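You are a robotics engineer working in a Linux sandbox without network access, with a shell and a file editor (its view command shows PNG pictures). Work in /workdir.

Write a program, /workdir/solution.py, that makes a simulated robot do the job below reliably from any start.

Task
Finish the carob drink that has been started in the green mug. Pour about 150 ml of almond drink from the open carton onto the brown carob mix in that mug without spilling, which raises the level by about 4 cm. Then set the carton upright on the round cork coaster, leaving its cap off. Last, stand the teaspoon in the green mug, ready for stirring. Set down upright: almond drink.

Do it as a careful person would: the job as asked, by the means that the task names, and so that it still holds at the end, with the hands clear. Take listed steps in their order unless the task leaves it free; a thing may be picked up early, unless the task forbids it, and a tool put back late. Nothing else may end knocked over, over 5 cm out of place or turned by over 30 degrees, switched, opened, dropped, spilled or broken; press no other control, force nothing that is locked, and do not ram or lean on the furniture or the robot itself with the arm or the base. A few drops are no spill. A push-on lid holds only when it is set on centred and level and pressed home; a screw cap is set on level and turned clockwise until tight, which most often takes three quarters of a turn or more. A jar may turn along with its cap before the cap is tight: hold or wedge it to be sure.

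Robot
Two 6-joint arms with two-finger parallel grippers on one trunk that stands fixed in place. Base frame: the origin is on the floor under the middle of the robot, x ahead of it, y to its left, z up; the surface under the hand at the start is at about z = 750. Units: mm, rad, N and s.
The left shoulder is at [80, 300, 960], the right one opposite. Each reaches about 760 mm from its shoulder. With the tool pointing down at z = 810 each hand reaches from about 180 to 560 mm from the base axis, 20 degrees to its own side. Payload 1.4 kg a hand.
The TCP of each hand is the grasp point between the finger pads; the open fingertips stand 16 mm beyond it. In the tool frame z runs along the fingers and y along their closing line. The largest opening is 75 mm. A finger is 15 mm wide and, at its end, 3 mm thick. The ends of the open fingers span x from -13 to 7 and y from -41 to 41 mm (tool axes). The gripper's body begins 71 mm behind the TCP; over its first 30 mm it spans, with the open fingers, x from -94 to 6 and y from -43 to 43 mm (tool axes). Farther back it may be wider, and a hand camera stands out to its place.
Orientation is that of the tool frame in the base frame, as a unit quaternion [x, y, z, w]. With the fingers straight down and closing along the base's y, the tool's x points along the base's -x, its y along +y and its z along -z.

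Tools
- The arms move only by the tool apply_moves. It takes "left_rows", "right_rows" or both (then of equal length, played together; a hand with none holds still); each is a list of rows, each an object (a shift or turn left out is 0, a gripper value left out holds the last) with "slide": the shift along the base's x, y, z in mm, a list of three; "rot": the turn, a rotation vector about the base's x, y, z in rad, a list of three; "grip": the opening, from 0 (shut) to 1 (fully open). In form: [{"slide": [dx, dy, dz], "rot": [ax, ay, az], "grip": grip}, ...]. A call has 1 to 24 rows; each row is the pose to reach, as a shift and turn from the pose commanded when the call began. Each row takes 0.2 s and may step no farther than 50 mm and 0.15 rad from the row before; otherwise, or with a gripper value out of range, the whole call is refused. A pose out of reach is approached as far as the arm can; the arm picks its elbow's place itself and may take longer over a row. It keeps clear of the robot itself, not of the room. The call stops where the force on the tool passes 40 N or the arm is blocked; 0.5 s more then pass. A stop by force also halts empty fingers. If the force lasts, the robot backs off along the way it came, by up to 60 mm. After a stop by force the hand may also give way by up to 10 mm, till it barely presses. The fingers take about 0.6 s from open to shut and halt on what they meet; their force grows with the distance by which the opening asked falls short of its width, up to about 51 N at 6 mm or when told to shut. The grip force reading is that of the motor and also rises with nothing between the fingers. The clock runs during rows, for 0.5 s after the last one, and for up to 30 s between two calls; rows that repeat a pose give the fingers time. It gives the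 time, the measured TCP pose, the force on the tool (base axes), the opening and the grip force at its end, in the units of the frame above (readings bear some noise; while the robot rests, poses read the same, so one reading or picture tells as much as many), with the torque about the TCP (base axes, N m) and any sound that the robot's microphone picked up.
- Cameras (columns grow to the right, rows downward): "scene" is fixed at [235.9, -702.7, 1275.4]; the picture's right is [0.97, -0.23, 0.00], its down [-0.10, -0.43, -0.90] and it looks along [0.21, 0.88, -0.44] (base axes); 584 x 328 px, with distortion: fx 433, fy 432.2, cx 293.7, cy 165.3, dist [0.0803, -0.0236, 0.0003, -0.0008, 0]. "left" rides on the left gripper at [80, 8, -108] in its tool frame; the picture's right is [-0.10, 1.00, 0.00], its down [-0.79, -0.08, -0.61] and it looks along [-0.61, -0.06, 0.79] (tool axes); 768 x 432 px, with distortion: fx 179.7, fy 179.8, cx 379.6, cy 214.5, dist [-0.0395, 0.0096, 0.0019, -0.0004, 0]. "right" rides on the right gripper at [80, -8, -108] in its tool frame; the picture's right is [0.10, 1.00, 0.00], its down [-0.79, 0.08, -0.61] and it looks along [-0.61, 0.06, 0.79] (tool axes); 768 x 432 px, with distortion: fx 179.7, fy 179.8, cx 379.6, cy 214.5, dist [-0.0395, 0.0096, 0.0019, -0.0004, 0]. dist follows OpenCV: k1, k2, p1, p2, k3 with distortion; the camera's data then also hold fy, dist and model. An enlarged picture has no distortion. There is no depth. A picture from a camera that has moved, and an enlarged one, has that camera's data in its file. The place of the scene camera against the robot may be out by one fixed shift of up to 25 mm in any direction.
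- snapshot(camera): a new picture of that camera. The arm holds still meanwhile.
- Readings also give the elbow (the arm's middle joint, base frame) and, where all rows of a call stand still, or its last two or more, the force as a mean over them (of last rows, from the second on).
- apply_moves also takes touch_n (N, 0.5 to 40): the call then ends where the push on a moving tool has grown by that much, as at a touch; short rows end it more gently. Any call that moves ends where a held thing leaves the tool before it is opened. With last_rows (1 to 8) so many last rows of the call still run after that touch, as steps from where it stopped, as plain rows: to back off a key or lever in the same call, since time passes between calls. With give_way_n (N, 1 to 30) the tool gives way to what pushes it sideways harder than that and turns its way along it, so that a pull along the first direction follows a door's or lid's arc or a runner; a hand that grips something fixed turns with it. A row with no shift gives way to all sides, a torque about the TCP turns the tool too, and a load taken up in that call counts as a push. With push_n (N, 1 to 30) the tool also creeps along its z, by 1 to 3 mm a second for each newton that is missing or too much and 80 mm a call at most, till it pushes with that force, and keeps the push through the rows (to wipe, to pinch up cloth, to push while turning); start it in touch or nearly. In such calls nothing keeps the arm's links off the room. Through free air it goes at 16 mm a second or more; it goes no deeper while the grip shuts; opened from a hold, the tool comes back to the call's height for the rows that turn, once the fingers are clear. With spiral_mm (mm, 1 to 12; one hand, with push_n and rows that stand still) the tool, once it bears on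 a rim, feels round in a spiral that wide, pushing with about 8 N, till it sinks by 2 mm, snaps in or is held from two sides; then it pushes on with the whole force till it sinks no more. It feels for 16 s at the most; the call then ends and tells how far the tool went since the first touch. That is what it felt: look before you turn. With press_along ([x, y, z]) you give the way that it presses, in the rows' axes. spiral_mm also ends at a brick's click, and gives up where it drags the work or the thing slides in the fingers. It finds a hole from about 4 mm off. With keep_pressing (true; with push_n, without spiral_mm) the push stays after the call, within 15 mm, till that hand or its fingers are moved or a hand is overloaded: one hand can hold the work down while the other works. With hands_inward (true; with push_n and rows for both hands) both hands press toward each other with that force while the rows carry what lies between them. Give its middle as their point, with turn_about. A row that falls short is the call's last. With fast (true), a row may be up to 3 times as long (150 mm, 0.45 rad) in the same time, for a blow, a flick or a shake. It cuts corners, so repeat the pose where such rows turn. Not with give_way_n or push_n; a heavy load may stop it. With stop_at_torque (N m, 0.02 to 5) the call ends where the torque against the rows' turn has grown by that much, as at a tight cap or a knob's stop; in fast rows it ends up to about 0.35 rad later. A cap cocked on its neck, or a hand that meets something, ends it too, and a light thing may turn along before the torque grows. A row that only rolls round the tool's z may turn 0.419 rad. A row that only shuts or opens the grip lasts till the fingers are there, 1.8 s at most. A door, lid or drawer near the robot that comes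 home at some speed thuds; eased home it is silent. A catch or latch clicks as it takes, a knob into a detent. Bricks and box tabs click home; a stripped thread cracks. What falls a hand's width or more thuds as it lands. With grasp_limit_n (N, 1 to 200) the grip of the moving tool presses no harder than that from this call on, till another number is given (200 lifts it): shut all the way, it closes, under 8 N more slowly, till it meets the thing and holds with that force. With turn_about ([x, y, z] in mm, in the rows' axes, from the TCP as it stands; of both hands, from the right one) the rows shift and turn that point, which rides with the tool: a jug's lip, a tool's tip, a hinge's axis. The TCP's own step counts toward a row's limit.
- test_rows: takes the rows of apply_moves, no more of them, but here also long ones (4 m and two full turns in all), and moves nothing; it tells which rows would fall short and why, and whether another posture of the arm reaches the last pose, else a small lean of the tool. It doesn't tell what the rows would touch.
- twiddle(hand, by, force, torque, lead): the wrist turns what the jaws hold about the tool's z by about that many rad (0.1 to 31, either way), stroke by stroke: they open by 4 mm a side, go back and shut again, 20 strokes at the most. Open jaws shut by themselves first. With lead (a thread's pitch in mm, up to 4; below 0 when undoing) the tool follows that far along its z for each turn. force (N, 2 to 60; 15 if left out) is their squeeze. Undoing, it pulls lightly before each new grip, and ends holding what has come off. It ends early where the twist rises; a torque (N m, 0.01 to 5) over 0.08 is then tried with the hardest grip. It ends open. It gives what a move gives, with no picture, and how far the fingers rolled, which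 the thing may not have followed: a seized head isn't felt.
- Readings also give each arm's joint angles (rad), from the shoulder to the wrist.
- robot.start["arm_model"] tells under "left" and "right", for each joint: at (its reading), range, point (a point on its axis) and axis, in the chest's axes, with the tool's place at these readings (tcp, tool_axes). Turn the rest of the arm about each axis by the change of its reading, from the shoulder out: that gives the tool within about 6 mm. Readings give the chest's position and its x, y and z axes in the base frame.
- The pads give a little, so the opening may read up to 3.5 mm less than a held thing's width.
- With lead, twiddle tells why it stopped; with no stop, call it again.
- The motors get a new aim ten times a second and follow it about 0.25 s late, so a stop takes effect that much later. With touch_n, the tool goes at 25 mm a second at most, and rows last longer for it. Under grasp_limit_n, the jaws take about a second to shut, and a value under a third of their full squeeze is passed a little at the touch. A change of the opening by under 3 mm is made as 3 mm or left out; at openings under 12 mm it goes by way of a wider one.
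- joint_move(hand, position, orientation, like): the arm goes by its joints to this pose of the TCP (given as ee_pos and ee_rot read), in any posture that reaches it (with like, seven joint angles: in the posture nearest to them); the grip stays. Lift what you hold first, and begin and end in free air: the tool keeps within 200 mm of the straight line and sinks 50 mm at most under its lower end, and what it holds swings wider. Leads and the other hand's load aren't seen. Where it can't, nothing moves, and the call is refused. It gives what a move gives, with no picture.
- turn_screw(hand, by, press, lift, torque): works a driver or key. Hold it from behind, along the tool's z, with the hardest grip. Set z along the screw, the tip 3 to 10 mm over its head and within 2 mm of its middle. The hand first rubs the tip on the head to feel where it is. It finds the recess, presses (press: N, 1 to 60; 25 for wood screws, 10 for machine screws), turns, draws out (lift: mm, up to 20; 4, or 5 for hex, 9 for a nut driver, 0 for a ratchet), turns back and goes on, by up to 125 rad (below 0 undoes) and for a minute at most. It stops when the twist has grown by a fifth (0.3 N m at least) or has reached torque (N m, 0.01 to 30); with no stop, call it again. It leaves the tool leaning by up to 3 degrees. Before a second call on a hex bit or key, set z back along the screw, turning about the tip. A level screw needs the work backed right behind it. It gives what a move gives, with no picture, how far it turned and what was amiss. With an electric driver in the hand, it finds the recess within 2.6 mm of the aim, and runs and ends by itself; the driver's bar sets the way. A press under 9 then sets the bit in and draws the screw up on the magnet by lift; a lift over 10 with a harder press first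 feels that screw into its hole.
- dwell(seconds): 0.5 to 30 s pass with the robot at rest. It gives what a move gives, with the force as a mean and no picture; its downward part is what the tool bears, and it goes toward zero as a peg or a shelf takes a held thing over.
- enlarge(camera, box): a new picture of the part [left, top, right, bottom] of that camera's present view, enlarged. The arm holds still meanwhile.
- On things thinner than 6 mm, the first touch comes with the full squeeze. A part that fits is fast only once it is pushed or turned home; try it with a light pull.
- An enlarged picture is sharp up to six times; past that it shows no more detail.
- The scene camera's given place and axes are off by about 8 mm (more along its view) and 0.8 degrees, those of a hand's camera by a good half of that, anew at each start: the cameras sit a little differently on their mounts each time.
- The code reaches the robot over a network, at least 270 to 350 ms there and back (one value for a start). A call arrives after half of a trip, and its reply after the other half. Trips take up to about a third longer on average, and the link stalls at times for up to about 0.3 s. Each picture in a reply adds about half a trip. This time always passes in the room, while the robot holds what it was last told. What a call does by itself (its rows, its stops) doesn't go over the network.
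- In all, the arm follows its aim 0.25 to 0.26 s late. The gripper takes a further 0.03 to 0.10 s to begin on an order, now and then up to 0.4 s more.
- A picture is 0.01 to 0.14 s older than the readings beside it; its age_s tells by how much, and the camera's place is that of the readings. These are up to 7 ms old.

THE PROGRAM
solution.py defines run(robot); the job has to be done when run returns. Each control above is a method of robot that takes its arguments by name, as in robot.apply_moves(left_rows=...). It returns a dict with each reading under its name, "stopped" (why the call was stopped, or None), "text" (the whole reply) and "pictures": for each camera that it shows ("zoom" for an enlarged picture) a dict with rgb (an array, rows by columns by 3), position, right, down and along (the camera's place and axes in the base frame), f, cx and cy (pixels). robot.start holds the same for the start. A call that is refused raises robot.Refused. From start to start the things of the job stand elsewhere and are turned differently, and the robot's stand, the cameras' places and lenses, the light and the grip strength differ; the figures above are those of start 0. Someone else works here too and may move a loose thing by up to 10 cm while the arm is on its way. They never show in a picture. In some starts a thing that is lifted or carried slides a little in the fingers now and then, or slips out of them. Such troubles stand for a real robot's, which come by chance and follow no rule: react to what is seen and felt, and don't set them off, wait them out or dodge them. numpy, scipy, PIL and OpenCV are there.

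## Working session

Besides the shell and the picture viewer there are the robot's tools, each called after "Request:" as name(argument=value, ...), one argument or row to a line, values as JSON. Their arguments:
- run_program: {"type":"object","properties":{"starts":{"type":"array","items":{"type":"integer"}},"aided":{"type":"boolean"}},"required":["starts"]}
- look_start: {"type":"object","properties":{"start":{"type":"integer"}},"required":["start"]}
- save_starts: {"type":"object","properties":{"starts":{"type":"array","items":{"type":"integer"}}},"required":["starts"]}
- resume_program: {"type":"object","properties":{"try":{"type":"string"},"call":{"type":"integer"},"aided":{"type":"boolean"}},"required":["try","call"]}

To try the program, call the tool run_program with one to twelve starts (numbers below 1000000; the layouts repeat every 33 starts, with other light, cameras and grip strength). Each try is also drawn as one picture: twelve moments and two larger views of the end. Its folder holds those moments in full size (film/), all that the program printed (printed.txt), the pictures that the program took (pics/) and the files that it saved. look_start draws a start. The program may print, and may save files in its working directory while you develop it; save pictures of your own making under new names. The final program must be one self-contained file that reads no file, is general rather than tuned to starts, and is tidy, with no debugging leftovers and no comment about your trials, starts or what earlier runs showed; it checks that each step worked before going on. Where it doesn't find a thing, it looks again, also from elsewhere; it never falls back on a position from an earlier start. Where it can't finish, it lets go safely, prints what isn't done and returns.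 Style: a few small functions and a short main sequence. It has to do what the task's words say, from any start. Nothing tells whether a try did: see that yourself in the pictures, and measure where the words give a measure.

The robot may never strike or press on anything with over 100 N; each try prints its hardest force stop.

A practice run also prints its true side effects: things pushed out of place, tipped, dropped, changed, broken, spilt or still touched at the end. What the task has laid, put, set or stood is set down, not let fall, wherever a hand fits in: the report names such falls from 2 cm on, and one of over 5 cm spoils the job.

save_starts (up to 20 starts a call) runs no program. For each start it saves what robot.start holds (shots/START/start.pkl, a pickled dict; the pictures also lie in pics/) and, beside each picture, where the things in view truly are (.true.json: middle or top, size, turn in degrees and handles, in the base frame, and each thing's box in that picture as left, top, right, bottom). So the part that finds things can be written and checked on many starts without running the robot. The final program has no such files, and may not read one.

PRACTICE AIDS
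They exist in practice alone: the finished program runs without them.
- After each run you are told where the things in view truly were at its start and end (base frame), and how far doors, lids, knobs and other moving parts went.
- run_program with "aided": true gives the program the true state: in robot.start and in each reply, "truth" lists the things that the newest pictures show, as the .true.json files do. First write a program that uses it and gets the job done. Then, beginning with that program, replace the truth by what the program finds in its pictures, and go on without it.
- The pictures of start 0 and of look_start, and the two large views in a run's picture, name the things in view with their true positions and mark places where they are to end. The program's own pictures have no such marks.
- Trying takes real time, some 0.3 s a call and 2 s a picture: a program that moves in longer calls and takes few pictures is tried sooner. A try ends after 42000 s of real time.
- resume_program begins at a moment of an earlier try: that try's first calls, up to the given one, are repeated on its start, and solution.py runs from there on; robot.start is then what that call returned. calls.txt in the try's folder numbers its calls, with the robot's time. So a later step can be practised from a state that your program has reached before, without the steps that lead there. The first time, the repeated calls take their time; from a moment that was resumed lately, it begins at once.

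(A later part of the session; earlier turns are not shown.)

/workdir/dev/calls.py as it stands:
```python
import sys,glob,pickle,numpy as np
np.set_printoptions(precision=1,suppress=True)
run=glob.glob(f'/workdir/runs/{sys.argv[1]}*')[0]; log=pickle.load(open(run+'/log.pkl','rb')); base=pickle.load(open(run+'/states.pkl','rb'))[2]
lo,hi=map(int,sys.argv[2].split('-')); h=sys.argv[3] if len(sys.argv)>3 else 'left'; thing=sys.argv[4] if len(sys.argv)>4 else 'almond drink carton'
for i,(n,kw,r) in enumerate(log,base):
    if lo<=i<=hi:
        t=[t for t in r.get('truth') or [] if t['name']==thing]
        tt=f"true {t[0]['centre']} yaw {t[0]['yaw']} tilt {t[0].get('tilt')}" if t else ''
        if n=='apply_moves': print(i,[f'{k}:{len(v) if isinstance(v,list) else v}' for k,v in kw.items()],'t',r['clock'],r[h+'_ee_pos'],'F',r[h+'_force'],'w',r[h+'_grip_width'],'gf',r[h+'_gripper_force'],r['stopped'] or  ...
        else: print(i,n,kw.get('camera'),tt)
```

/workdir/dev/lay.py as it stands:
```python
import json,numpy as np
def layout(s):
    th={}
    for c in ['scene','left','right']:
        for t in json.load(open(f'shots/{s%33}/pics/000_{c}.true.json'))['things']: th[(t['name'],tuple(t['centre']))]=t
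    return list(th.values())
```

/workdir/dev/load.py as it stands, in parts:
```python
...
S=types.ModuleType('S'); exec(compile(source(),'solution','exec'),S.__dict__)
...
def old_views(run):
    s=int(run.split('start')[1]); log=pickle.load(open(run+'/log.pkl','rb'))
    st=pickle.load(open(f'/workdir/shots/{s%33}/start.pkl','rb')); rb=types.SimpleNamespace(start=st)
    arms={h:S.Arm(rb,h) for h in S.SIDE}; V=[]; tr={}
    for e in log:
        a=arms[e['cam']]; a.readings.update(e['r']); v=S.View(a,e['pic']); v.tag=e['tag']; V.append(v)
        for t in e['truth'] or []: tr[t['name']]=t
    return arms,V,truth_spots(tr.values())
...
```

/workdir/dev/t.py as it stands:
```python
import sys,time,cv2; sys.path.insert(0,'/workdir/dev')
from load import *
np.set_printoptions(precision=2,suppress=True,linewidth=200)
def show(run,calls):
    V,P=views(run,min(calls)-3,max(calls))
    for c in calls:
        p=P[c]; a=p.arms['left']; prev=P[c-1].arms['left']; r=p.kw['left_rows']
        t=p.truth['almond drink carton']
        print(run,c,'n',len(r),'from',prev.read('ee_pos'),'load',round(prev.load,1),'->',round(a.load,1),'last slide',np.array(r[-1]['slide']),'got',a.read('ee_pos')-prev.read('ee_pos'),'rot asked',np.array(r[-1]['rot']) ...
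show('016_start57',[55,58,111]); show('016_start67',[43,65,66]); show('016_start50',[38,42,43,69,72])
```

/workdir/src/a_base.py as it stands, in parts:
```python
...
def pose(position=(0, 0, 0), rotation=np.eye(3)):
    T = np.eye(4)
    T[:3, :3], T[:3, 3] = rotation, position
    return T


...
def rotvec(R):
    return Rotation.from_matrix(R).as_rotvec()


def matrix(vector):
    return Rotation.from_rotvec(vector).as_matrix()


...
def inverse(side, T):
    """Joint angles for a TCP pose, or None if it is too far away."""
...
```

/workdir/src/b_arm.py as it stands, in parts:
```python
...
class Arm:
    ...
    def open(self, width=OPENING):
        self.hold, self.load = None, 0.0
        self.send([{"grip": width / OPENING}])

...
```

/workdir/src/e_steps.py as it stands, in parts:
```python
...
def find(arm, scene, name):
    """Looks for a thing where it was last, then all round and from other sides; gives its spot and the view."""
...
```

```bash
cd /workdir; python3 dev/t.py; cat runs/016_start57/trace.txt | cut -c1-220 | head -60; python3 dev/calls.py 016_start57 34-62
```

```text
016_start57 55 n 12 from [441.9 134.  904.7] load 9.0 -> 9.0 last slide [166.68  -1.49  43.54] got [163.8  -4.7  12. ] rot asked [ 0.29 -0.29 -0.88] got [ 0.04 -0.13 -0.87] q [-0.2   0.6   1.97 -0.8   0.4   0.06] F [-10.5   1.9  -6.1] true [615.0, 121.0, 898.0] 6 None
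016_start57 58 n 16 from [605.7 129.3 916.7] load 8.0 -> 8.0 last slide [-18.53 -87.27  -8.08] got [-40.9 -77.8 -48. ] rot asked [ 0.68 -0.16  0.24] got [ 0.8  -0.06 -0.05] q [-0.55  0.64  1.84 -0.39 -0.16  0.68] F [-0.3  0.3 -3. ] true [575.0, 56.0, 853.0] 45 stopped in row 16 (left hand): the arm was blocked; the commanded pose is now the measured one
016_start57 111 n 16 from [615.2 122.3 919.4] load 7.9 -> 7.9 last slide [-23.37 -81.88 -14.69] got [-26.3 -79.4 -12.4] rot asked [ 0.68 -0.16  0.24] got [ 0.75 -0.2   0.02] q [-0.56  0.64  1.77 -0.43 -0.21  0.69] F [-6.6  4.3 -7.4] true [601.0, 48.0, 890.0] 46 None
016_start67 43 n 2 from [497.  148.7 936.7] load 9.8 -> 9.8 last slide [ 3.92 -9.06 -4.48] got [ 6.  -8.9  0. ] rot asked [ 0.06 -0.   -0.15] got [ 0.02 -0.01 -0.16] q [-0.25  0.18  2.2  -0.33  0.35  0.28] F [-7.7  0.3 -9.3] true [518.0, 133.0, 900.0] 3 None
[0] > survey t=0.0
[25] survey [('coaster', 'err [-4.  2.]'), ('mug', 'err [-2.  1.]'), ('carton', 'err [0. 2.] 0deg'), True, True]
[25] > pour_drink t=50.0
[25] > take_carton t=50.0
[28] sight left carton [448. 141.] err [1. 2.] 0deg
[36] grasp_carton True pitch 70 hold-grip [-1.  0.  1.] w 58.6
[41] sight left carton [449. 142.] err [0. 2.] -0deg
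[49] grasp_carton True pitch 18 hold-grip [-1.  0. -2.] w 58.8
[53] matching_pixels 256
[53] slid_hold [-14.   0.   4.] -5.5deg
[53] check_carton tilt 5.1 load 9.0 w 58.6 | true-est own [-14.  -4.   2.] tilt 0
[54] drink_level 23.7 t=99.0 err [-3.  0.] tilt 5.1 load 9.0 w 58.6 | true-est own [-14.  -4.   2.] tilt 0
[55] carry off [ 3.  1. 11.] tilt 2.1 load 8.0 w 58.6 | true-est own [-14.  -3.   1.] tilt 6
[56] matching_pixels 119
[56] slid_hold [-14.   0.   4.] -5.4deg
[56] check_carton tilt 2.1 load 8.0 w 58.6 | true-est own [-13.  -3.   1.] tilt 6
[58] !! stopped stopped in row 16 (left hand): the arm was blocked; the commanded pose is now the measured one
[58] pour_drink raised the left arm was stopped: stopped in row 16 (left hand): the arm was blocked; the commanded pose is now the measured one
[58] > let_go t=113.8
[60] carry off [ 2. 15.  7.] tilt 8.4 load 0.0 w 58.6 | true-est own [-13.  -4.   4.] tilt 15
[64] set_down [449. 142.] aim [449. 143.]
[68] > pour_drink t=139.3
[68] > take_carton t=139.3
[71] sight left carton [457. 143.] err [1. 2.] -0deg
[79] grasp_carton True pitch 18 hold-grip [ 0.  0. -2.] w 58.8
[83] matching_pixels 281
[83] slid_hold [-25.   0.   6.] -10.1deg
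[83] check_carton raised the carton has slid in the fingers
[83] pour_drink raised the carton has slid in the fingers
[83] > let_go t=
[87] set_down [458. 148.] aim [461. 143.]
[91] > pour_drink t=179.1
[91] > take_carton t=179.1
[94] sight left carton [455. 145.] err [2. 2.] -1deg
[102] grasp_carton True pitch 18 hold-grip [-1.  0. -2.] w 58.6
[106] matching_pixels 302
[106] slid_hold [-6.  0.  2.] -2.6deg
[106] check_carton tilt 2.5 load 9.4 w 58.6 | true-est own [-8. -4. -1.] tilt 0
[107] drink_level 24.4 t=197.2 err [-2.  1.] tilt 2.5 load 9.4 w 58.6 | true-est own [-8. -4. -1.] tilt 0
[108] carry off [ 6. -1. 15.] tilt 2.3 load 7.9 w 58.6 | true-est own [-7. -3. -3.] tilt 4
[109] matching_pixels 114
[109] slid_hold [-8.  0.  3.] -3.3deg
[109] check_carton tilt 1.8 load 7.9 w 58.6 | true-est own [-9. -3. -2.] tilt 4
[112] matching_pixels 111
[112] slid_hold [-8.  0.  3.] -3.3deg
[112] check_carton tilt 45.8 load 8.0 w 58.8 | true-est own [-6. -4.  0.] tilt 46
[115] drink_level 24.7 t=213.9 err [-2.  1.] tilt 50.6 load 8.5 w 58.8 | true-est own [-6. -4.  0.] tilt 50
[115] stream_shows False
[117] drink_level 24.6 t=215.5 err [-2.  1.] tilt 55.0 load 8.2 w 58.8 | true-est own [-6. -4.  1.] tilt 55
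[117] stream_shows False
[119] drink_level 24.5 t=217.1 err [-2.  1.] tilt 59.5 load 8.3 w 58.8 | true-est own [-6. -6.  2.] tilt 59
[119] stream_shows False
[121] drink_level 24.3 t=218.7 err [-1.  1.] tilt 63.8 load 8.1 w 58.8 | true-est own [-6. -5.  2.] tilt 64
[121] stream_shows False
[123] drink_level 25.0 t=220.3 err [-1.  1.] tilt 68.5 load 8.4 w 58.8 | true-est own [-6. -6.  2.] tilt 68
[123] stream_shows False
[125] drink_level 24.2 t=221.8 err [-1.  1.] tilt 73.3 load 8.4 w 58.8 | true-est own [-5. -5.  2.] tilt 73
[125] stream_shows False
[127] drink_level 25.5 t=223.5 err [-1.  1.] tilt 77.4 load 8.2 w 58.8 | true-est own [-5. -5.  4.] tilt 77
[127] stream_shows True
34 ['left_rows:1'] t 73.8 [446.0, 131.1, 901.1] F [4.8, -2.3, 1.7] w 75.0 gf 0.0  true [447.0, 139.0, 851.0] yaw 59.0 tilt 0
35 ['left_rows:1', 'grasp_limit_n:24'] t 75.6 [444.7, 131.5, 898.6] F [1.9, -1.4, 0.0] w 58.6 gf 21.9  true [447.0, 139.0, 852.0] yaw 59.0 tilt 0
36 enlarge left true [447.0, 139.0, 852.0] yaw 59.0 tilt 0
37 ['left_rows:14'] t 79.8 [441.4, 136.6, 898.2] F [1.1, 0.3, -0.4] w 58.4 gf 21.5  true [449.0, 139.0, 852.0] yaw 15.0 tilt 0
38 ['left_rows:1'] t 81.0 [441.4, 136.4, 898.3] F [3.9, -1.3, 0.1] w 74.4 gf 0.0  true [449.0, 140.0, 851.0] yaw 15.0 tilt 0
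39 ['left_rows:4'] t 82.6 [439.1, 138.4, 989.7] F [-2.0, 0.5, -2.3] w 74.4 gf 0.1  true [449.0, 140.0, 851.0] yaw 15.0 tilt 0
40 ['left_rows:6'] t 84.7 [416.1, 143.2, 1102.5] F [-4.0, 1.2, -6.8] w 74.4 gf 0.1  true [449.0, 140.0, 851.0] yaw 15.0 tilt 0
41 enlarge left true [449.0, 140.0, 851.0] yaw 15.0 tilt 0
42 ['left_rows:9'] t 87.9 [440.5, 133.7, 1000.5] F [3.3, -2.9, 1.5] w 74.4 gf 0.1  true [449.0, 140.0, 851.0] yaw 15.0 tilt 0
43 ['left_rows:1'] t 89.0 [439.5, 135.3, 978.5] F [0.6, -0.6, 3.1] w 74.4 gf 0.1  true [449.0, 140.0, 851.0] yaw 15.0 tilt 0
44 enlarge left true [449.0, 140.0, 851.0] yaw 15.0 tilt 0
45 ['left_rows:1'] t 90.5 [440.3, 135.4, 960.1] F [-1.5, 2.2, 0.4] w 74.4 gf 0.0  true [449.0, 140.0, 851.0] yaw 15.0 tilt 0
46 ['left_rows:5'] t 92.4 [440.8, 134.6, 879.7] F [-0.1, -0.5, 3.7] w 74.4 gf 0.1  true [449.0, 140.0, 851.0] yaw 15.0 tilt 0
47 ['left_rows:1'] t 93.5 [440.7, 134.3, 866.5] F [-0.5, -0.4, 3.1] w 74.4 gf 0.0  true [449.0, 140.0, 851.0] yaw 15.0 tilt 0
48 ['left_rows:1', 'grasp_limit_n:24'] t 95.4 [439.9, 135.0, 865.1] F [0.7, -1.3, 0.8] w 58.8 gf 21.6  true [449.0, 140.0, 851.0] yaw 15.0 tilt 0
49 enlarge left true [449.0, 140.0, 851.0] yaw 15.0 tilt 0
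50 ['left_rows:5'] t 97.8 [438.9, 135.9, 878.4] F [-0.2, 0.9, -11.9] w 58.6 gf 21.1  true [447.0, 141.0, 862.0] yaw 15.0 tilt 1
51 ['left_rows:2'] t 99.0 [441.7, 134.2, 904.5] F [1.2, -1.5, -10.2] w 58.6 gf 20.7  true [450.0, 138.0, 888.0] yaw 15.0 tilt 0
52 ['right_rows:17'] t 103.4 [441.9, 134.0, 904.7] F [0.9, -0.3, -9.8] w 58.6 gf 21.0  true [450.0, 138.0, 888.0] yaw 15.0 tilt 0
53 enlarge left true [450.0, 138.0, 888.0] yaw 15.0 tilt 0
54 enlarge right true [450.0, 138.0, 888.0] yaw 15.0 tilt 0
55 ['left_rows:12'] t 108.0 [605.7, 129.3, 916.7] F [-10.5, 1.9, -6.1] w 58.6 gf 20.8  true [615.0, 121.0, 898.0] yaw -35.0 tilt 6
56 enlarge left true [615.0, 121.0, 898.0] yaw -35.0 tilt 6
57 enlarge right true [615.0, 121.0, 898.0] yaw -35.0 tilt 6
58 ['left_rows:16'] t 113.8 [564.8, 51.5, 868.7] F [-0.3, 0.3, -3.0] w 58.8 gf 22.5 stopped in row 16 (left hand): the arm was blocked; the commanded pose is now the measured one true [575.0, 56.0, 853.0] yaw -34.0 tilt 45
59 ['left_rows:24'] t 119.5 [436.2, 126.4, 976.8] F [0.1, -0.5, -4.5] w 58.6 gf 21.4  true [446.0, 133.0, 963.0] yaw 16.0 tilt 15
60 ['left_rows:4'] t 121.1 [434.4, 127.8, 910.1] F [-1.2, -0.1, -3.7] w 58.6 gf 21.2  true [445.0, 135.0, 897.0] yaw 16.0 tilt 15
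61 ['left_rows:4'] t 122.7 [422.9, 133.1, 879.1] F [-1.1, -2.7, -3.1] w 58.6 gf 21.4  true [433.0, 138.0, 866.0] yaw 16.0 tilt 11
62 ['left_rows:7'] t 125.0 [426.6, 131.0, 869.8] F [0.2, -1.7, -3.9] w 58.6 gf 21.4  true [437.0, 135.0, 856.0] yaw 15.0 tilt 11Traceback (most recent call last):
  File "/workdir/dev/t.py", line 10, in <module>
    show('016_start57',[55,58,111]); show('016_start67',[43,65,66]); show('016_start50',[38,42,43,69,72])
                                     ~~~~^^^^^^^^^^^^^^^^^^^^^^^^^^
  File "/workdir/dev/t.py", line 7, in show
    p=P[c]; a=p.arms['left']; prev=P[c-1].arms['left']; r=p.kw['left_rows']
                                                          ~~~~^^^^^^^^^^^^^
KeyError: 'left_rows'
```

```bash
cd /workdir; cat > dev/t.py <<'E'
import sys,glob,pickle; sys.path.insert(0,'/workdir/dev')
from load import *
from scipy.spatial.transform import Rotation as R
np.set_printoptions(precision=2,suppress=True,linewidth=200)
def rp(r,h): return S.pose(r[h+'_ee_pos'],R.from_quat(r[h+'_ee_rot']).as_matrix())
rows=[]
for run in sorted(glob.glob('runs/016_*'))+sorted(glob.glob('runs/014_*')):
    try: log=pickle.load(open(run+'/log.pkl','rb'))
    except Exception as e: continue
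    if log[0][2]['clock']>1: continue
    h='left'; C=rp(log[0][2],h); last=C
    for i,(n,kw,r) in enumerate(log):
        if n!='apply_moves' or h+'_rows' not in kw: continue
        Cs=[S.pose(C[:3,3]+np.array(x.get('slide',[0,0,0])),S.matrix(x.get('rot',[0,0,0]))@C[:3,:3]) for x in kw[h+'_rows']]
        M=rp(r,h)
        if r['stopped']:
            print(run,i,r['stopped'][:90],'| n',len(Cs))
            print('   before: dev',(C-last)[:3,3],np.linalg.norm(S.rotvec(C[:3,:3]@last[:3,:3].T)).round(3))
            print('   steps',[ (np.linalg.norm((B-A)[:3,3]).round(1).item(),np.linalg.norm(S.rotvec(B[:3,:3]@A[:3,:3].T)).round(3).item()) for A,B in zip([C]+Cs,Cs)])
            print('   text',r['text'][:300].replace('\n',' '))
            C=M if 'measured' in r['stopped'] else Cs[-1]
            if 'measured' in r['stopped']: break
        else:
            C=Cs[-1]; rows.append((np.linalg.norm((C-M)[:3,3]),np.linalg.norm(S.rotvec(C[:3,:3]@M[:3,:3].T)),run,i,len(Cs)))
        last=M
rows.sort(reverse=True)
for x in rows[:15]: print(x)
rows.sort(key=lambda x:-x[1])
for x in rows[:10]: print(x)
E
python3 dev/t.py; python3 dev/calls.py 016_start57 138-145;  python3 dev/calls.py 016_start57 168-174; python3 dev/calls.py 016_start67 60-70
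```

```text
runs/016_start50 42 stopped in row 5 (left hand): the held thing left the tool; the commanded pose is now the  | n 8
   before: dev [23.51 -9.13 58.56] 0.212
   steps [(18.5, 0.021), (18.4, 0.02), (18.3, 0.02), (18.2, 0.019), (17.9, 0.018), (17.8, 0.018), (17.7, 0.018), (17.7, 0.018)]
   text clock: 84.5 left_ee_pos: [487.6, 153.4, 968.5] left_ee_rot: [0.224, 0.73, -0.162, 0.625] left_force: [-1.2, -1.5, 0.7] left_wrist_torque: [-0.03, -0.04, 0.06] left_grip_width: 34.9 left_gripper_force: 0.0 left_joint angles: [0.222, 0.084, 0.0, 2.471, -0.806, 1.246, -0.101] left_elbow: [100.9, 290.9,
runs/016_start57 58 stopped in row 16 (left hand): the arm was blocked; the commanded pose is now the measured | n 16
   before: dev [21.11 -5.73 83.51] 0.265
   steps [(10.2, 0.041), (4.7, 0.048), (4.5, 0.048), (4.3, 0.048), (4.2, 0.048), (4.1, 0.048), (4.1, 0.048), (4.1, 0.048), (5.1, 0.047), (7.3, 0.046), (7.5, 0.046), (7.8, 0.046), (8.1, 0.047), (8.4, 0.047), (8.7, 0.047), (8.5, 0.047)]
   text clock: 113.8 left_ee_pos: [564.8, 51.5, 868.7] left_ee_rot: [0.466, 0.728, 0.098, 0.493] left_force: [-0.3, 0.3, -3.0] left_wrist_torque: [-0.03, 0.18, -0.05] left_grip_width: 58.8 left_gripper_force: 22.5 left_joint angles: [0.552, 0.637, 0.0, 1.845, -0.386, 1.726, -0.675] left_elbow: [211.1, 206.9
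runs/016_start67 66 stopped in row 5 (left hand): the arm was blocked; the commanded pose is now the measured  | n 5
   before: dev [ 0.03  2.44 -4.74] 0.013
   steps [(15.7, 0.052), (15.7, 0.052), (15.7, 0.052), (24.0, 0.053), (28.6, 0.053)]
   text clock: 129.1 left_ee_pos: [514.9, 141.7, 882.3] left_ee_rot: [0.29, 0.746, -0.191, 0.568] left_force: [-1.1, 0.2, 0.5] left_wrist_torque: [0.08, 0.02, 0.05] left_grip_width: 58.5 left_gripper_force: 23.5 left_joint angles: [0.19, 0.429, 0.0, 2.33, -0.866, 1.087, -0.201] left_elbow: [188.1, 275.1, 12
runs/014_start11 78 stopped in row 1 (left hand): the held thing left the tool; the commanded pose is now the  | n 1
   before: dev [12.26 -0.42 44.21] 0.155
   steps [(3.5, 0.059)]
   text clock: 137.8 left_ee_pos: [506.1, 151.9, 926.7] left_ee_rot: [0.528, 0.575, 0.479, 0.402] left_force: [1.1, 0.1, -2.5] left_wrist_torque: [-0.05, -0.05, 0.02] left_grip_width: 19.2 left_gripper_force: 0.1 left_joint angles: [0.632, 0.501, 0.0, 2.281, -0.911, 2.311, -1.408] left_elbow: [179.2, 213.0,
(np.float64(200.88214582324844), np.float64(0.762125995011642), 'runs/014_start3', 52, 10)
(np.float64(196.84375508351465), np.float64(0.7256155790719441), 'runs/014_start3', 121, 11)
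(np.float64(194.93319078967113), np.float64(0.7309136960163104), 'runs/014_start3', 123, 3)
(np.float64(194.47305252050487), np.float64(0.6808551397432694), 'runs/014_start3', 80, 7)
(np.float64(193.23605932539508), np.float64(0.6851723276449025), 'runs/014_start3', 54, 16)
(np.float64(190.99507021225563), np.float64(0.7386517884347806), 'runs/014_start3', 85, 3)
(np.float64(190.8710653219866), np.float64(0.6737823287064002), 'runs/014_start3', 56, 1)
(np.float64(190.52821254017022), np.float64(0.6675761594316029), 'runs/014_start3', 58, 1)
(np.float64(190.2039150721462), np.float64(0.7447433950794061), 'runs/014_start3', 81, 12)
(np.float64(189.6027395808491), np.float64(0.6772708046638733), 'runs/014_start3', 87, 16)
(np.float64(188.8341324339368), np.float64(0.6673935187161218), 'runs/014_start3', 89, 1)
(np.float64(187.79441093239834), np.float64(0.6570407275004807), 'runs/014_start3', 60, 1)
(np.float64(187.2884057666849), np.float64(0.6630712762330043), 'runs/014_start3', 91, 1)
(np.float64(187.1545246804209), np.float64(0.6051145151442517), 'runs/014_start3', 70, 1)
(np.float64(186.5454664595997), np.float64(0.6145526611622258), 'runs/014_start3', 68, 1)
(np.float64(200.88214582324844), np.float64(0.762125995011642), 'runs/014_start3', 52, 10)
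(np.float64(190.2039150721462), np.float64(0.7447433950794061), 'runs/014_start3', 81, 12)
(np.float64(190.99507021225563), np.float64(0.7386517884347806), 'runs/014_start3', 85, 3)
(np.float64(194.93319078967113), np.float64(0.7309136960163104), 'runs/014_start3', 123, 3)
(np.float64(196.84375508351465), np.float64(0.7256155790719441), 'runs/014_start3', 121, 11)
(np.float64(181.8247138598092), np.float64(0.7126596437708375), 'runs/014_start3', 116, 12)
(np.float64(193.23605932539508), np.float64(0.6851723276449025), 'runs/014_start3', 54, 16)
(np.float64(194.47305252050487), np.float64(0.6808551397432694), 'runs/014_start3', 80, 7)
(np.float64(189.6027395808491), np.float64(0.6772708046638733), 'runs/014_start3', 87, 16)
(np.float64(190.8710653219866), np.float64(0.6737823287064002), 'runs/014_start3', 56, 1)
138 enlarge right true [623.0, 119.0, 900.0] yaw -36.0 tilt 3
139 ['right_rows:6'] t 239.6 [613.1, 127.4, 919.1] F [-0.6, -0.4, -3.0] w 58.6 gf 21.0  true [623.0, 119.0, 899.0] yaw -36.0 tilt 3
140 enlarge right true [623.0, 119.0, 899.0] yaw -36.0 tilt 3
141 ['right_rows:6'] t 242.2 [613.0, 127.5, 918.7] F [0.3, -0.5, -3.7] w 58.6 gf 21.6  true [623.0, 119.0, 899.0] yaw -36.0 tilt 3
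142 enlarge left true [623.0, 119.0, 899.0] yaw -36.0 tilt 3
143 ['left_rows:16'] t 247.6 [554.2, 81.3, 876.9] F [0.4, -0.2, -0.8] w 58.6 gf 20.9 stopped in row 16 (left hand): the arm was blocked; the commanded pose is now the measured one true [562.0, 78.0, 859.0] yaw -23.0 tilt 2
144 ['left_rows:7'] t 249.8 [544.5, 85.2, 874.8] F [0.4, 0.1, -0.4] w 58.6 gf 21.1  true [554.0, 82.0, 858.0] yaw -23.0 tilt 3
145 ['left_rows:1'] t 251.1 [549.6, 83.1, 890.1] F [-1.1, -0.1, -1.1] w 74.6 gf 0.1  true [560.0, 80.0, 857.0] yaw -23.0 tilt 0
168 ['left_rows:1'] t 287.4 [551.2, 82.5, 911.3] F [-0.7, 0.6, -11.8] w 58.8 gf 20.2  true [559.0, 81.0, 890.0] yaw -24.0 tilt 0
169 ['right_rows:14'] t 291.4 [551.7, 83.6, 911.2] F [-0.2, -0.8, -9.6] w 58.8 gf 19.9  true [559.0, 81.0, 891.0] yaw -24.0 tilt 0
170 enlarge right true [559.0, 80.0, 891.0] yaw -24.0 tilt 0
171 ['right_rows:8'] t 294.5 [551.8, 83.3, 911.6] F [-0.2, 0.2, -9.7] w 58.8 gf 20.7  true [559.0, 80.0, 891.0] yaw -24.0 tilt 0
172 enlarge left true [559.0, 80.0, 891.0] yaw -24.0 tilt 0
173 ['left_rows:14'] t 299.4 [515.0, 100.4, 876.8] F [-0.4, -0.5, -1.8] w 58.8 gf 20.4 stopped in row 14 (left hand): the arm was blocked; the commanded pose is now the measured one true [522.0, 98.0, 858.0] yaw -24.0 tilt 1
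174 ['right_rows:2'] t 300.9 [515.0, 100.4, 876.8] F [0.6, -1.5, -2.5] w 58.8 gf 19.9  true [522.0, 98.0, 858.0] yaw -24.0 tilt 1
60 enlarge left true [531.0, 137.0, 851.0] yaw -41.0 tilt 0
61 ['left_rows:1'] t 121.2 [518.6, 138.7, 976.7] F [-0.7, -1.1, 4.6] w 74.4 gf 0.1  true [531.0, 137.0, 851.0] yaw -41.0 tilt 0
62 ['left_rows:5'] t 123.1 [521.3, 139.9, 892.9] F [0.8, -0.9, 3.7] w 74.4 gf 0.1  true [531.0, 137.0, 851.0] yaw -41.0 tilt 0
63 ['left_rows:1'] t 124.2 [522.0, 140.8, 881.8] F [0.1, -0.4, 4.7] w 74.4 gf 0.0  true [531.0, 137.0, 851.0] yaw -41.0 tilt 0
64 ['left_rows:1', 'grasp_limit_n:24'] t 126.1 [520.5, 139.8, 881.3] F [1.2, 0.2, 0.1] w 58.8 gf 20.2  true [531.0, 137.0, 851.0] yaw -41.0 tilt 0
65 enlarge left true [531.0, 137.0, 852.0] yaw -41.0 tilt 0
66 ['left_rows:5'] t 129.1 [514.9, 141.7, 882.3] F [-1.1, 0.2, 0.5] w 58.5 gf 23.5 stopped in row 5 (left hand): the arm was blocked; the commanded pose is now the measured one true [524.0, 141.0, 852.0] yaw -40.0 tilt 1
67 ['left_rows:7'] t 131.4 [509.5, 143.7, 882.3] F [1.3, 0.2, 0.7] w 58.5 gf 22.8  true [520.0, 142.0, 852.0] yaw -40.0 tilt 1
68 ['left_rows:1'] t 132.6 [511.8, 143.4, 886.8] F [0.8, -0.6, -0.2] w 75.0 gf 0.1  true [522.0, 142.0, 851.0] yaw -40.0 tilt 0
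69 ['left_rows:5'] t 134.6 [510.0, 143.8, 1006.9] F [1.9, -0.1, -3.7] w 75.0 gf 0.1  true [522.0, 142.0, 851.0] yaw -40.0 tilt 0
70 ['left_rows:12'] t 137.8 [339.9, 415.0, 1173.6] F [2.4, -0.1, -0.4] w 75.0 gf 0.0  true [522.0, 142.0, 851.0] yaw -40.0 tilt 0
```

```bash
cd /workdir; cat > dev/t.py <<'E'
import sys,glob,pickle; sys.path.insert(0,'/workdir/dev')
from load import *
from scipy.spatial.transform import Rotation as R
np.set_printoptions(precision=2,suppress=True,linewidth=200)
def rp(r,h): return S.pose(r[h+'_ee_pos'],R.from_quat(r[h+'_ee_rot']).as_matrix())
for run in sorted(glob.glob('runs/016_*'))+sorted(glob.glob('runs/014_*')):
    rows=[]
    try: log=pickle.load(open(run+'/log.pkl','rb'))
    except Exception as e: continue
    if log[0][2]['clock']>1: continue
    h='left'; C=rp(log[0][2],h); last=C
    for i,(n,kw,r) in enumerate(log):
        if n!='apply_moves' or h+'_rows' not in kw: continue
        Cs=[S.pose(C[:3,3]+np.array(x.get('slide',[0,0,0])),S.matrix(x.get('rot',[0,0,0]))@C[:3,:3]) for x in kw[h+'_rows']]
        M=rp(r,h)
        if r['stopped']:
            print(run,i,'STOP',r['text'][r['text'].find('stopped'):][:300].replace('\n',' '))
            break
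        C=Cs[-1]; d=np.linalg.norm((C-M)[:3,3]); rows.append((i,round(d),round(np.linalg.norm(S.rotvec(C[:3,:3]@M[:3,:3].T)),2).item()))
        tail=r['text'].split('chest axes')[-1]
        if 'reach' in r['text'] or 'short' in r['text']: print('   ',i,r['text'][-300:].replace('\n',' '))
    print(run,' '.join(f'{i}:{d}/{a}' for i,d,a in rows if d>30))
E
python3 dev/t.py
```

```text
    32 h: 74.9 right_gripper_force: 0.0 right_joint angles: [-0.201, -0.087, 0.0, 1.192, 1.403, 1.573, -0.005] right_elbow: [57.0, -299.0, 1223.1] left joints allow a turn about the tool's z of: [1.92, -2.269] chest position: [0.1, 0.0, 960.2] chest axes: [[1.0, 0.0, 0.0], [0.0, 1.0, 0.0], [0.0, 0.0, 1.0]]
runs/016_start11 44:32/0.23 55:85/0.21 56:81/0.21 60:83/0.39 63:73/0.26 66:76/0.25 68:73/0.24 70:70/0.23 72:65/0.22 74:63/0.21 76:64/0.2 78:66/0.19 80:64/0.17 82:62/0.17 84:60/0.17 86:59/0.16 88:73/0.25 89:67/0.36 94:66/0.35 97:65/0.25 100:66/0.24 102:67/0.24 104:66/0.23 106:64/0.23 108:61/0.21 110:61/0.2 112:61/0.19 114:59/0.19 116:58/0.17 118:57/0.17 120:65/0.24 121:58/0.33 127:65/0.34 130:66/0.34 133:34/0.25
runs/016_start46 37:42/0.12 38:38/0.11 42:66/0.2 43:64/0.2 46:51/0.15 49:53/0.17 51:45/0.15 53:43/0.14 55:43/0.14 57:43/0.14 59:43/0.14 61:43/0.14 63:39/0.14 65:39/0.14 67:36/0.13 69:54/0.15 70:49/0.17 75:50/0.17 78:45/0.14 81:48/0.15 83:43/0.13 85:40/0.14 87:37/0.12 89:36/0.12 91:36/0.12 93:37/0.12 95:36/0.13 97:34/0.12 103:43/0.12 104:40/0.14 114:50/0.15 117:47/0.15
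runs/016_start50 42 STOP stopped in row 5 (left hand): the held thing left the tool; the commanded pose is now the measured one
runs/016_start50 37:60/0.2 38:64/0.21
runs/016_start53 37:40/0.11 38:35/0.1 42:47/0.18 45:44/0.15 48:45/0.15 50:38/0.13 52:33/0.13 54:31/0.12 74:33/0.11 75:37/0.13 81:46/0.14 84:43/0.14
runs/016_start57 58 STOP stopped in row 16 (left hand): the arm was blocked; the commanded pose is now the measured one
runs/016_start57 50:59/0.21 51:56/0.2 55:86/0.26
runs/016_start59 50:39/0.15 51:38/0.14 55:59/0.19 58:51/0.16 61:49/0.16 63:44/0.15 65:44/0.15 67:43/0.15 69:43/0.14 71:43/0.15 73:40/0.14 75:38/0.13 77:38/0.13 79:37/0.13 81:34/0.12 83:32/0.12 85:46/0.14 86:43/0.15 91:43/0.15 94:41/0.13 97:43/0.13 99:39/0.13 101:39/0.13 103:37/0.12 105:33/0.11 107:34/0.11 109:34/0.11 111:33/0.11 113:31/0.11 117:42/0.12 118:37/0.14 124:48/0.16 127:49/0.16
runs/016_start62 225:39/0.16 226:39/0.16 230:71/0.23 233:72/0.22 236:65/0.2 238:64/0.21 240:58/0.19 242:56/0.18 244:55/0.18 246:55/0.19 248:56/0.19 250:54/0.18 252:51/0.17 254:66/0.19 255:59/0.21 260:62/0.2 263:58/0.18 266:55/0.18 268:52/0.17 270:51/0.17 272:49/0.16 274:49/0.16 276:48/0.16 278:50/0.16 280:49/0.16 282:45/0.15 284:58/0.17 285:50/0.18 291:50/0.18 294:43/0.17
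runs/016_start67 66 STOP stopped in row 5 (left hand): the arm was blocked; the commanded pose is now the measured one
runs/016_start67 37:43/0.12 38:41/0.12 42:75/0.23 43:70/0.22 45:59/0.19
runs/014_start0 36:33/0.14 37:32/0.13 40:55/0.2 42:63/0.2 44:61/0.2 46:57/0.2 48:49/0.18 50:49/0.18 52:48/0.18 54:45/0.17 56:46/0.17 58:43/0.16 60:42/0.16 62:43/0.16 64:43/0.16 66:41/0.15 68:61/0.19 69:56/0.21 73:48/0.18 75:58/0.19 77:57/0.19 79:52/0.18 81:46/0.17 83:45/0.16 85:44/0.16 87:43/0.16 89:40/0.15 91:40/0.15 93:41/0.15 95:41/0.15 97:39/0.15 99:37/0.14 101:35/0.13 103:52/0.17 104:49/0.17 109:61/0.18 111:53/0.17
runs/014_start11 78 STOP stopped in row 1 (left hand): the held thing left the tool; the commanded pose is now the measured one
runs/014_start11 48:58/0.19 49:50/0.15 68:33/0.12 70:48/0.16 72:50/0.17 74:47/0.16 76:46/0.16
    1 ight_joint angles: [0.007, 0.468, 0.0, 1.627, 1.042, 1.574, -0.003] right_elbow: [199.0, -299.0, 1196.0] left joints allow a turn about the tool's z of: [2.094, -2.094] chest position: [-0.0, -0.0, 960.1] chest axes: [[1.0, 0.0, 0.0], [0.0, 1.0, 0.0], [0.0, 0.0, 1.0]] head pan, tilt: [-0.009, 0.817]
runs/014_start3 1:136/0.55 3:141/0.57 15:143/0.57 18:142/0.56 20:142/0.57 22:142/0.56 25:137/0.55 27:137/0.56 29:137/0.58 30:136/0.58 32:137/0.57 33:136/0.56 34:136/0.56 35:139/0.56 36:140/0.56 37:140/0.56 38:146/0.57 39:145/0.57 41:142/0.57 42:137/0.57 44:139/0.57 45:137/0.56 46:137/0.56 47:138/0.56 48:175/0.66 49:176/0.66 52:201/0.76 54:193/0.69 56:191/0.67 58:191/0.67 60:188/0.66 62:185/0.64 64:186/0.63 66:186/0.62 68:187/0.61 70:187/0.61 72:185/0.6 74:183/0.58 76:183/0.58 78:179/0.57 80:194/0.68 81:190/0.74 85:191/0.74 87:190/0.68 89:189/0.67 91:187/0.66 93:183/0.64 95:181/0.64 97:181/0.62 99:182/0.62 101:184/0.61 103:184/0.6 105:183/0.59 107:181/0.58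 109:180/0.57 111:180/0.57 113:175/0.56 115:186/0.66 116:182/0.71 121:197/0.73 123:195/0.73 124:129/0.55 125:129/0.56 126:154/0.58 128:151/0.58 130:139/0.55 154:139/0.56 156:140/0.57 168:141/0.56
runs/014_start4 36:48/0.18 37:48/0.18 40:75/0.26 42:64/0.21 44:68/0.22 46:65/0.22 48:62/0.22 50:59/0.21 52:56/0.2 54:69/0.23 55:67/0.24 59:63/0.23 61:65/0.21 63:65/0.21 65:64/0.22 67:61/0.22 69:57/0.2 71:53/0.19 73:51/0.19 75:51/0.18 77:50/0.18 79:50/0.18 81:48/0.17 83:47/0.17 85:46/0.16 87:42/0.15 89:39/0.15 91:37/0.14 93:55/0.18 94:52/0.19
```

```bash
cd /workdir; cat > dev/t.py <<'E'
import sys,glob,pickle; sys.path.insert(0,'/workdir/dev')
from load import *
from scipy.spatial.transform import Rotation as R
np.set_printoptions(precision=2,suppress=True,linewidth=200)
def rp(r,h): return S.pose(r[h+'_ee_pos'],R.from_quat(r[h+'_ee_rot']).as_matrix())
def jq(r):
    j=r['left_joint angles']; return np.array([-j[0],j[1],j[3],j[4],-(j[5]-np.pi/2),-j[6]])
for run in ['runs/016_start57','runs/016_start67','runs/016_start11']:
    log=pickle.load(open(run+'/log.pkl','rb'))
    h='left'; C=rp(log[0][2],h); last=log[0][2]; lost=False
    for i,(n,kw,r) in enumerate(log):
        if n!='apply_moves' or h+'_rows' not in kw: continue
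        Cs=[S.pose(C[:3,3]+np.array(x.get('slide',[0,0,0])),S.matrix(x.get('rot',[0,0,0]))@C[:3,:3]) for x in kw[h+'_rows']]
        M=rp(r,h); C0=C; C=Cs[-1]; d=np.linalg.norm((C-M)[:3,3])
        qc=S.inverse(1,C)
        if not lost and (d>68 or r['stopped']):
            print(run[-2:],i,len(Cs),'dev',(C-M)[:3,3],round(d),'dq',None if qc is None else qc-jq(r),'qc',qc,'t',round(r['clock']-last['clock'],1),'F',r['left_force'],'STOP' if r['stopped'] else '')
            if r['stopped']: print('      last steps',[(B-A)[:3,3] for A,B in zip([C0]+Cs,Cs)][-2:], 'dq before',S.inverse(1,C0)-jq(last))
        if r['stopped']: lost=True
        if lost and r['left_grip_width']>70: C=M; lost=False
        last=r
E
python3 dev/t.py
```

```text
57 55 12 dev [21.11 -5.73 83.51] 86 dq [ 0.   -0.04 -0.06 -0.16  0.02  0.01] qc [-0.19  0.56  1.9  -0.96  0.42  0.07] t 9.0 F [-10.5, 1.9, -6.1] 
57 58 16 dev [ 43.48 -15.2  123.43] 132 dq [-0.   -0.06 -0.07 -0.26 -0.05  0.07] qc [-0.55  0.57  1.77 -0.65 -0.21  0.74] t 5.8 F [-0.3, 0.3, -3.0] STOP
      last steps [array([-2.55, -7.55, -3.46]), array([-3.12, -7.4 ,  2.81])] dq before [ 0.   -0.04 -0.06 -0.16  0.02  0.01]
57 108 12 dev [18.12 -5.11 72.71] 75 dq [-0.   -0.04 -0.03 -0.16  0.01  0.05] qc [-0.21  0.57  1.84 -0.82  0.4   0.14] t 8.9 F [-9.2, 0.8, -5.0] 
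57 111 16 dev [21.05 -7.59 70.42] 74 dq [-0.01 -0.03 -0.04 -0.16 -0.06  0.07] qc [-0.57  0.61  1.73 -0.59 -0.27  0.76] t 5.4 F [-6.6, 4.3, -7.4] 
57 114 1 dev [21.81 -8.6  73.26] 77 dq [-0.01 -0.03 -0.04 -0.17 -0.07  0.08] qc [-0.58  0.64  1.73 -0.61 -0.33  0.83] t 2.4 F [-7.2, 3.4, -5.3] 
57 116 1 dev [18.89 -6.57 70.33] 73 dq [-0.01 -0.03 -0.04 -0.17 -0.08  0.08] qc [-0.59  0.66  1.72 -0.65 -0.37  0.91] t 1.6 F [-5.5, 6.0, -5.3] 
57 118 1 dev [18.22 -6.11 68.45] 71 dq [-0.02 -0.02 -0.03 -0.18 -0.08  0.08] qc [-0.6   0.69  1.73 -0.67 -0.42  0.97] t 1.6 F [-3.4, 3.6, -5.7] 
57 143 16 dev [ 26.76 -10.76  84.35] 89 dq [-0.   -0.04 -0.02 -0.24 -0.01  0.03] qc [-0.42  0.51  2.06 -0.95 -0.01 -0.02] t 10.7 F [0.4, -0.2, -0.8] STOP
      last steps [array([  0.94,  -0.41, -17.5 ]), array([  0.88,  -0.38, -17.53])] dq before [-0.   -0.03 -0.   -0.15  0.01  0.04]
57 167 5 dev [17.89 -7.77 73.36] 76 dq [ 0.   -0.06 -0.03 -0.12  0.01 -0.  ] qc [-0.4   0.46  2.1  -0.93  0.02 -0.05] t 2.4 F [-1.2, -0.5, -11.4] 
57 168 1 dev [17.73 -6.49 71.19] 74 dq [ 0.   -0.06 -0.03 -0.12  0.01 -0.  ] qc [-0.4   0.4   2.08 -0.83  0.02 -0.05] t 1.3 F [-0.7, 0.6, -11.8] 
57 173 14 dev [ 30.63 -12.14 110.36] 115 dq [ 0.   -0.06 -0.03 -0.3   0.01 -0.  ] qc [-0.4   0.38  2.27 -1.14  0.02 -0.05] t 12.0 F [-0.4, -0.5, -1.8] STOP
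      last steps [array([  1.16,  -0.5 , -18.06]), array([  1.05,  -0.45, -18.09])] dq before [ 0.   -0.06 -0.03 -0.12  0.01 -0.  ]
67 42 24 dev [29.25 -8.89 68.3 ] 75 dq [ 0.   -0.03 -0.06 -0.14  0.02  0.01] qc [-0.28  0.11  2.21 -0.52  0.21  0.18] t 10.4 F [-8.3, 1.3, -8.8] 
67 43 2 dev [27.17 -9.05 63.82] 70 dq [ 0.   -0.03 -0.05 -0.13  0.02  0.01] qc [-0.25  0.15  2.14 -0.46  0.37  0.29] t 1.3 F [-7.7, 0.3, -9.3] 
67 66 5 dev [29.57 -6.55 90.  ] 95 dq [ 0.   -0.07 -0.05 -0.18  0.01  0.  ] qc [-0.19  0.36  2.28 -1.05  0.5   0.2 ] t 3.0 F [-1.1, 0.2, 0.5] STOP
      last steps [array([ 4.02, -1.27, 23.64]), array([ 2.9 , -1.05, 28.46])] dq before [ 0.    0.01  0.   -0.01 -0.01  0.  ]
67 85 5 dev [22.98 -4.61 72.83] 77 dq [ 0.   -0.07 -0.04 -0.12  0.01  0.  ] qc [-0.19  0.33  2.33 -1.04  0.48  0.2 ] t 2.4 F [-0.8, -0.7, -13.8] 
67 86 2 dev [19.28 -4.41 70.29] 73 dq [ 0.   -0.06 -0.04 -0.12  0.01 -0.  ] qc [-0.19  0.25  2.31 -0.94  0.48  0.2 ] t 1.2 F [-1.1, 0.0, -12.9] 
67 90 2 dev [23.86 -7.63 70.36] 75 dq [ 0.   -0.06 -0.05 -0.11  0.01  0.  ] qc [-0.21  0.18  2.28 -0.72  0.43  0.22] t 6.2 F [0.9, 0.4, -12.1] 
11 55 5 dev [19.12 -4.45 82.42] 85 dq [-0.01 -0.1  -0.02 -0.17  0.02  0.29] qc [-0.33  0.47  2.   -0.71 -0.83 -0.06] t 2.4 F [-0.1, 0.5, -10.8] 
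11 56 2 dev [15.92 -3.57 79.46] 81 dq [-0.01 -0.1  -0.01 -0.17  0.02  0.29] qc [-0.33  0.41  1.98 -0.61 -0.83 -0.06] t 1.3 F [0.1, 1.5, -9.8] 
11 60 15 dev [20.86 -2.93 80.03] 83 dq [ 0.02 -0.08 -0.05 -0.1   0.12  0.21] qc [-0.03  0.19  2.35 -0.86  0.58  0.44] t 9.8 F [1.2, -1.4, -9.0] 
11 63 16 dev [20.82 -7.56 69.77] 73 dq [ 0.01 -0.09 -0.06  0.    0.07  0.26] qc [-0.52  0.19  2.27 -0.58 -0.25  0.97] t 5.4 F [-0.3, 0.5, -4.1] 
11 66 1 dev [22.07 -9.12 71.91] 76 dq [ 0.01 -0.1  -0.06  0.01  0.06  0.26] qc [-0.53  0.23  2.26 -0.57 -0.29  1.05] t 2.4 F [-3.4, 2.8, -2.5] 
11 68 1 dev [19.49 -7.72 69.48] 73 dq [ 0.02 -0.11 -0.04  0.02  0.07  0.25] qc [-0.54  0.26  2.26 -0.61 -0.33  1.11] t 1.5 F [-5.6, 4.0, -2.3] 
11 70 1 dev [17.89 -6.29 66.93] 70 dq [ 0.02 -0.12 -0.04  0.03  0.06  0.26] qc [-0.55  0.28  2.27 -0.62 -0.38  1.17] t 1.7 F [-2.1, 3.3, -4.7] 
11 88 7 dev [16.89 -4.08 71.07] 73 dq [ 0.03 -0.12 -0.04  0.02  0.09  0.25] qc [-0.52  0.2   2.27 -0.6  -0.22  0.97] t 2.8 F [1.8, -1.6, -7.5] 
```

```bash
cd /workdir; cat > solution.py <<'E'
import pickle, numpy as np
from scipy.spatial.transform import Rotation as R
np.set_printoptions(precision=2,suppress=True,linewidth=200)
def run(robot):
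    log=pickle.load(open('/workdir/runs/016_start57/log.pkl','rb'))
    rows=log[58][1]['left_rows']
    def show(r): print(r['clock'],r['left_ee_pos'],r['left_joint angles'],r['left_force'],r['left_wrist_torque'],r['stopped'])
    show(robot.start)
    r=robot.apply_moves(left_rows=rows+[rows[-1]]*6); show(r); print(r['text'][-200:])
E
sed -n 55,62p runs/016_start57/calls.txt | cut -c1-200
```

```text
55 108.0 s apply_moves
56 108.3 s enlarge
57 109.0 s enlarge
58 113.8 s apply_moves
59 119.5 s apply_moves
60 121.1 s apply_moves
61 122.7 s apply_moves
62 125.0 s apply_moves
```

Request:
resume_program(
  try="016_start57",
  call=57,
  aided=true,
)

```text
start 57: the program ran to its end; ended at 115 s after 1 calls; force stops 0; side effects: almond carton tipped; almond carton is still touched; picture: runs/017_start57/film.png
truly, at the start (base frame, mm): almond drink carton middle [447.0, 139.0, 851.0], turned 59.0 degrees; mug middle [603.0, -38.0, 797.0], turned 3.0 degrees; coaster middle [588.0, 72.0, 753.0], turned -174.0 degrees; teaspoon middle [428.0, -51.0, 757.0], turned 105.0 degrees; lid middle [400.0, 370.0, 755.0], turned -90.0 degrees; kitchen scale tare button middle [522.0, 491.0, 769.0], slid to -0.0 (shut 0.0, open 2.0); lid middle [685.0, 264.0, 849.0], turned -75.0 degrees; carob jar middle [685.0, 264.0, 801.0], turned -75.0 degrees; small dish middle [685.0, -356.0, 763.0], turned -90.0 degrees; napkin middle [611.0, -526.0, 752.0], its own corners [[539.0, -441.0, 751.0], [536.0, -453.0, 752.0], [544.0, -450.0, 753.0], [546.0, -449.0, 755.0]], 27% lying open; kitchen scale middle [605.0, 550.0, 759.0], turned -87.0 degrees; small dish middle [725.0, 29.0, 763.0], turned -90.0 degrees
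truly, at the end (base frame, mm): almond drink carton middle [575.0, 55.0, 854.0], turned -34.0 degrees; mug middle [603.0, -38.0, 797.0], turned 4.0 degrees; coaster middle [588.0, 72.0, 753.0], turned -174.0 degrees; teaspoon middle [428.0, -51.0, 757.0], turned 105.0 degrees; small dish middle [725.0, 29.0, 763.0], turned -90.0 degrees; lid middle [685.0, 264.0, 849.0], turned -75.0 degrees; carob jar middle [685.0, 264.0, 801.0], turned -75.0 degrees; painted mug middle [800.0, -109.0, 801.0], turned -90.0 degrees; syrup bottle middle [925.0, 109.0, 833.0], turned -96.0 degrees; syrup bottle flip lid middle [925.0, 109.0, 921.0], turned to -0.0 degrees (shut 0.0, open 150.0); lid middle [930.0, 4.0, 844.0], turned -80.0 degrees; lid middle [400.0, 370.0, 755.0], turned -90.0 degrees; spice jar middle [930.0, 4.0, 800.0], turned -80.0 degrees; cereal bowl middle [905.0, -221.0, 784.0], turned -90.0 degrees
truly, parts that move: kitchen scale tare button slides from 0 (shut) to 2 (open) mm: -0 at the start, -0 to -0 on the way, -0 at the end; syrup bottle flip lid turns from 0 (shut) to 150 (open) degrees: -0 at the start, -0 to -0 on the way, -0 at the end
109.0 [605.5, 129.0, 916.8] [0.194, 0.602, 0.0, 1.963, -0.796, 1.169, -0.063] [-5.2, 0.2, -6.7] [-0.04, 0.02, 0.06] None
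115.0 [564.9, 51.4, 868.6] [0.552, 0.637, 0.0, 1.838, -0.375, 1.726, -0.674] [0.0, -0.8, -3.0] [-0.05, 0.12, -0.01] stopped in row 22 (left hand): the arm was blocked; the commanded pose is now the measured one
-0.1, -0.1, 959.8]
chest axes: [[1.0, 0.0, -0.0001], [0.0, 1.0, 0.0], [0.0001, 0.0, 1.0]]
stops so far: 1
stopped in row 22 (left hand): the arm was blocked; the commanded pose is now the measured one
```

```bash
cd /workdir; cat > solution.py <<'E'
import pickle, numpy as np,sys
sys.path.insert(0,'/workdir/dev')
from load import S
from scipy.spatial.transform import Rotation as R
np.set_printoptions(precision=3,suppress=True,linewidth=200)
def rp(r,h='left'): return S.pose(r[h+'_ee_pos'],R.from_quat(r[h+'_ee_rot']).as_matrix())
def jq(r):
    j=r['left_joint angles']; return np.array([-j[0],j[1],j[3],j[4],-(j[5]-np.pi/2),-j[6]])
def app(C,x): return S.pose(C[:3,3]+np.array(x.get('slide',[0,0,0])),S.matrix(x.get('rot',[0,0,0]))@C[:3,:3])
def run(robot):
    log=pickle.load(open('/workdir/runs/016_start57/log.pkl','rb'))
    C=rp(log[0][2])
    for n,kw,r in log[:58]:
        if 'left_rows' in kw: C=app(C,kw['left_rows'][-1])
    def show(r):
        M=rp(r); print(round(np.linalg.norm((C-M)[:3,3]),1),round(np.linalg.norm(S.rotvec(C[:3,:3]@M[:3,:3].T)),3),S.inverse(1,C)-jq(r),r['left_force'],(r['stopped'] or '')[:50])
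    show(robot.start)
    for T in [app(C,x) for x in log[58][1]['left_rows']]:
        row={'slide':(T-C)[:3,3].tolist(),'rot':S.rotvec(T[:3,:3]@C[:3,:3].T).tolist()}; C=T
        r=robot.apply_moves(left_rows=[row]); show(r)
        if r['stopped']: break
E
```

```text
(no output)
```

Request:
resume_program(
  try="016_start57",
  call=57,
)

```text
start 57: the program ran to its end; ended at 113 s after 3 calls; force stops 0; side effects: almond carton is still touched; picture: runs/018_start57/film.png
truly, at the start (base frame, mm): almond drink carton middle [447.0, 139.0, 851.0], turned 59.0 degrees; mug middle [603.0, -38.0, 797.0], turned 3.0 degrees; coaster middle [588.0, 72.0, 753.0], turned -174.0 degrees; teaspoon middle [428.0, -51.0, 757.0], turned 105.0 degrees; lid middle [400.0, 370.0, 755.0], turned -90.0 degrees; kitchen scale tare button middle [522.0, 491.0, 769.0], slid to -0.0 (shut 0.0, open 2.0); lid middle [685.0, 264.0, 849.0], turned -75.0 degrees; carob jar middle [685.0, 264.0, 801.0], turned -75.0 degrees; small dish middle [685.0, -356.0, 763.0], turned -90.0 degrees; napkin middle [611.0, -526.0, 752.0], its own corners [[539.0, -441.0, 751.0], [536.0, -453.0, 752.0], [544.0, -450.0, 753.0], [546.0, -449.0, 755.0]], 27% lying open; kitchen scale middle [605.0, 550.0, 759.0], turned -87.0 degrees; small dish middle [725.0, 29.0, 763.0], turned -90.0 degrees
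truly, at the end (base frame, mm): almond drink carton middle [601.0, 122.0, 860.0], turned -35.0 degrees; mug middle [603.0, -38.0, 797.0], turned 3.0 degrees; coaster middle [588.0, 72.0, 753.0], turned -174.0 degrees; teaspoon middle [428.0, -51.0, 757.0], turned 105.0 degrees; lid middle [685.0, 264.0, 849.0], turned -75.0 degrees; carob jar middle [685.0, 264.0, 801.0], turned -75.0 degrees; small dish middle [725.0, 29.0, 763.0], turned -90.0 degrees; painted mug middle [800.0, -109.0, 801.0], turned -90.0 degrees; lid middle [400.0, 370.0, 755.0], turned -90.0 degrees; syrup bottle flip lid middle [925.0, 109.0, 921.0], turned to -0.0 degrees (shut 0.0, open 150.0); syrup bottle middle [925.0, 109.0, 833.0], turned -96.0 degrees; lid middle [930.0, 4.0, 844.0], turned -80.0 degrees; spice jar middle [930.0, 4.0, 800.0], turned -80.0 degrees; lid middle [900.0, 419.0, 859.0], turned -82.0 degrees; almonds jar middle [900.0, 419.0, 806.0], turned -82.0 degrees; kitchen scale middle [605.0, 550.0, 759.0], turned -87.0 degrees
truly, parts that move: kitchen scale tare button slides from 0 (shut) to 2 (open) mm: -0 at the start, -0 to -0 on the way, -0 at the end; syrup bottle flip lid turns from 0 (shut) to 150 (open) degrees: -0 at the start, -0 to -0 on the way, -0 at the end
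86.3 0.266 [ 0.002 -0.04  -0.058 -0.163  0.017  0.008] [-6.5, 0.8, -6.5] 
86.8 0.267 [-0.004 -0.04  -0.058 -0.167  0.011  0.008] [-8.8, 3.7, -6.1] 
92.5 0.272 [-0.002 -0.052 -0.057 -0.161  0.004  0.012] [-4.9, 0.7, -8.7] 
127.4 0.386 [-0.006 -0.073 -0.065 -0.24   0.007  0.018] [0.4, -0.1, -1.6] stopped in row 1 (left hand): the arm was blocked;
```

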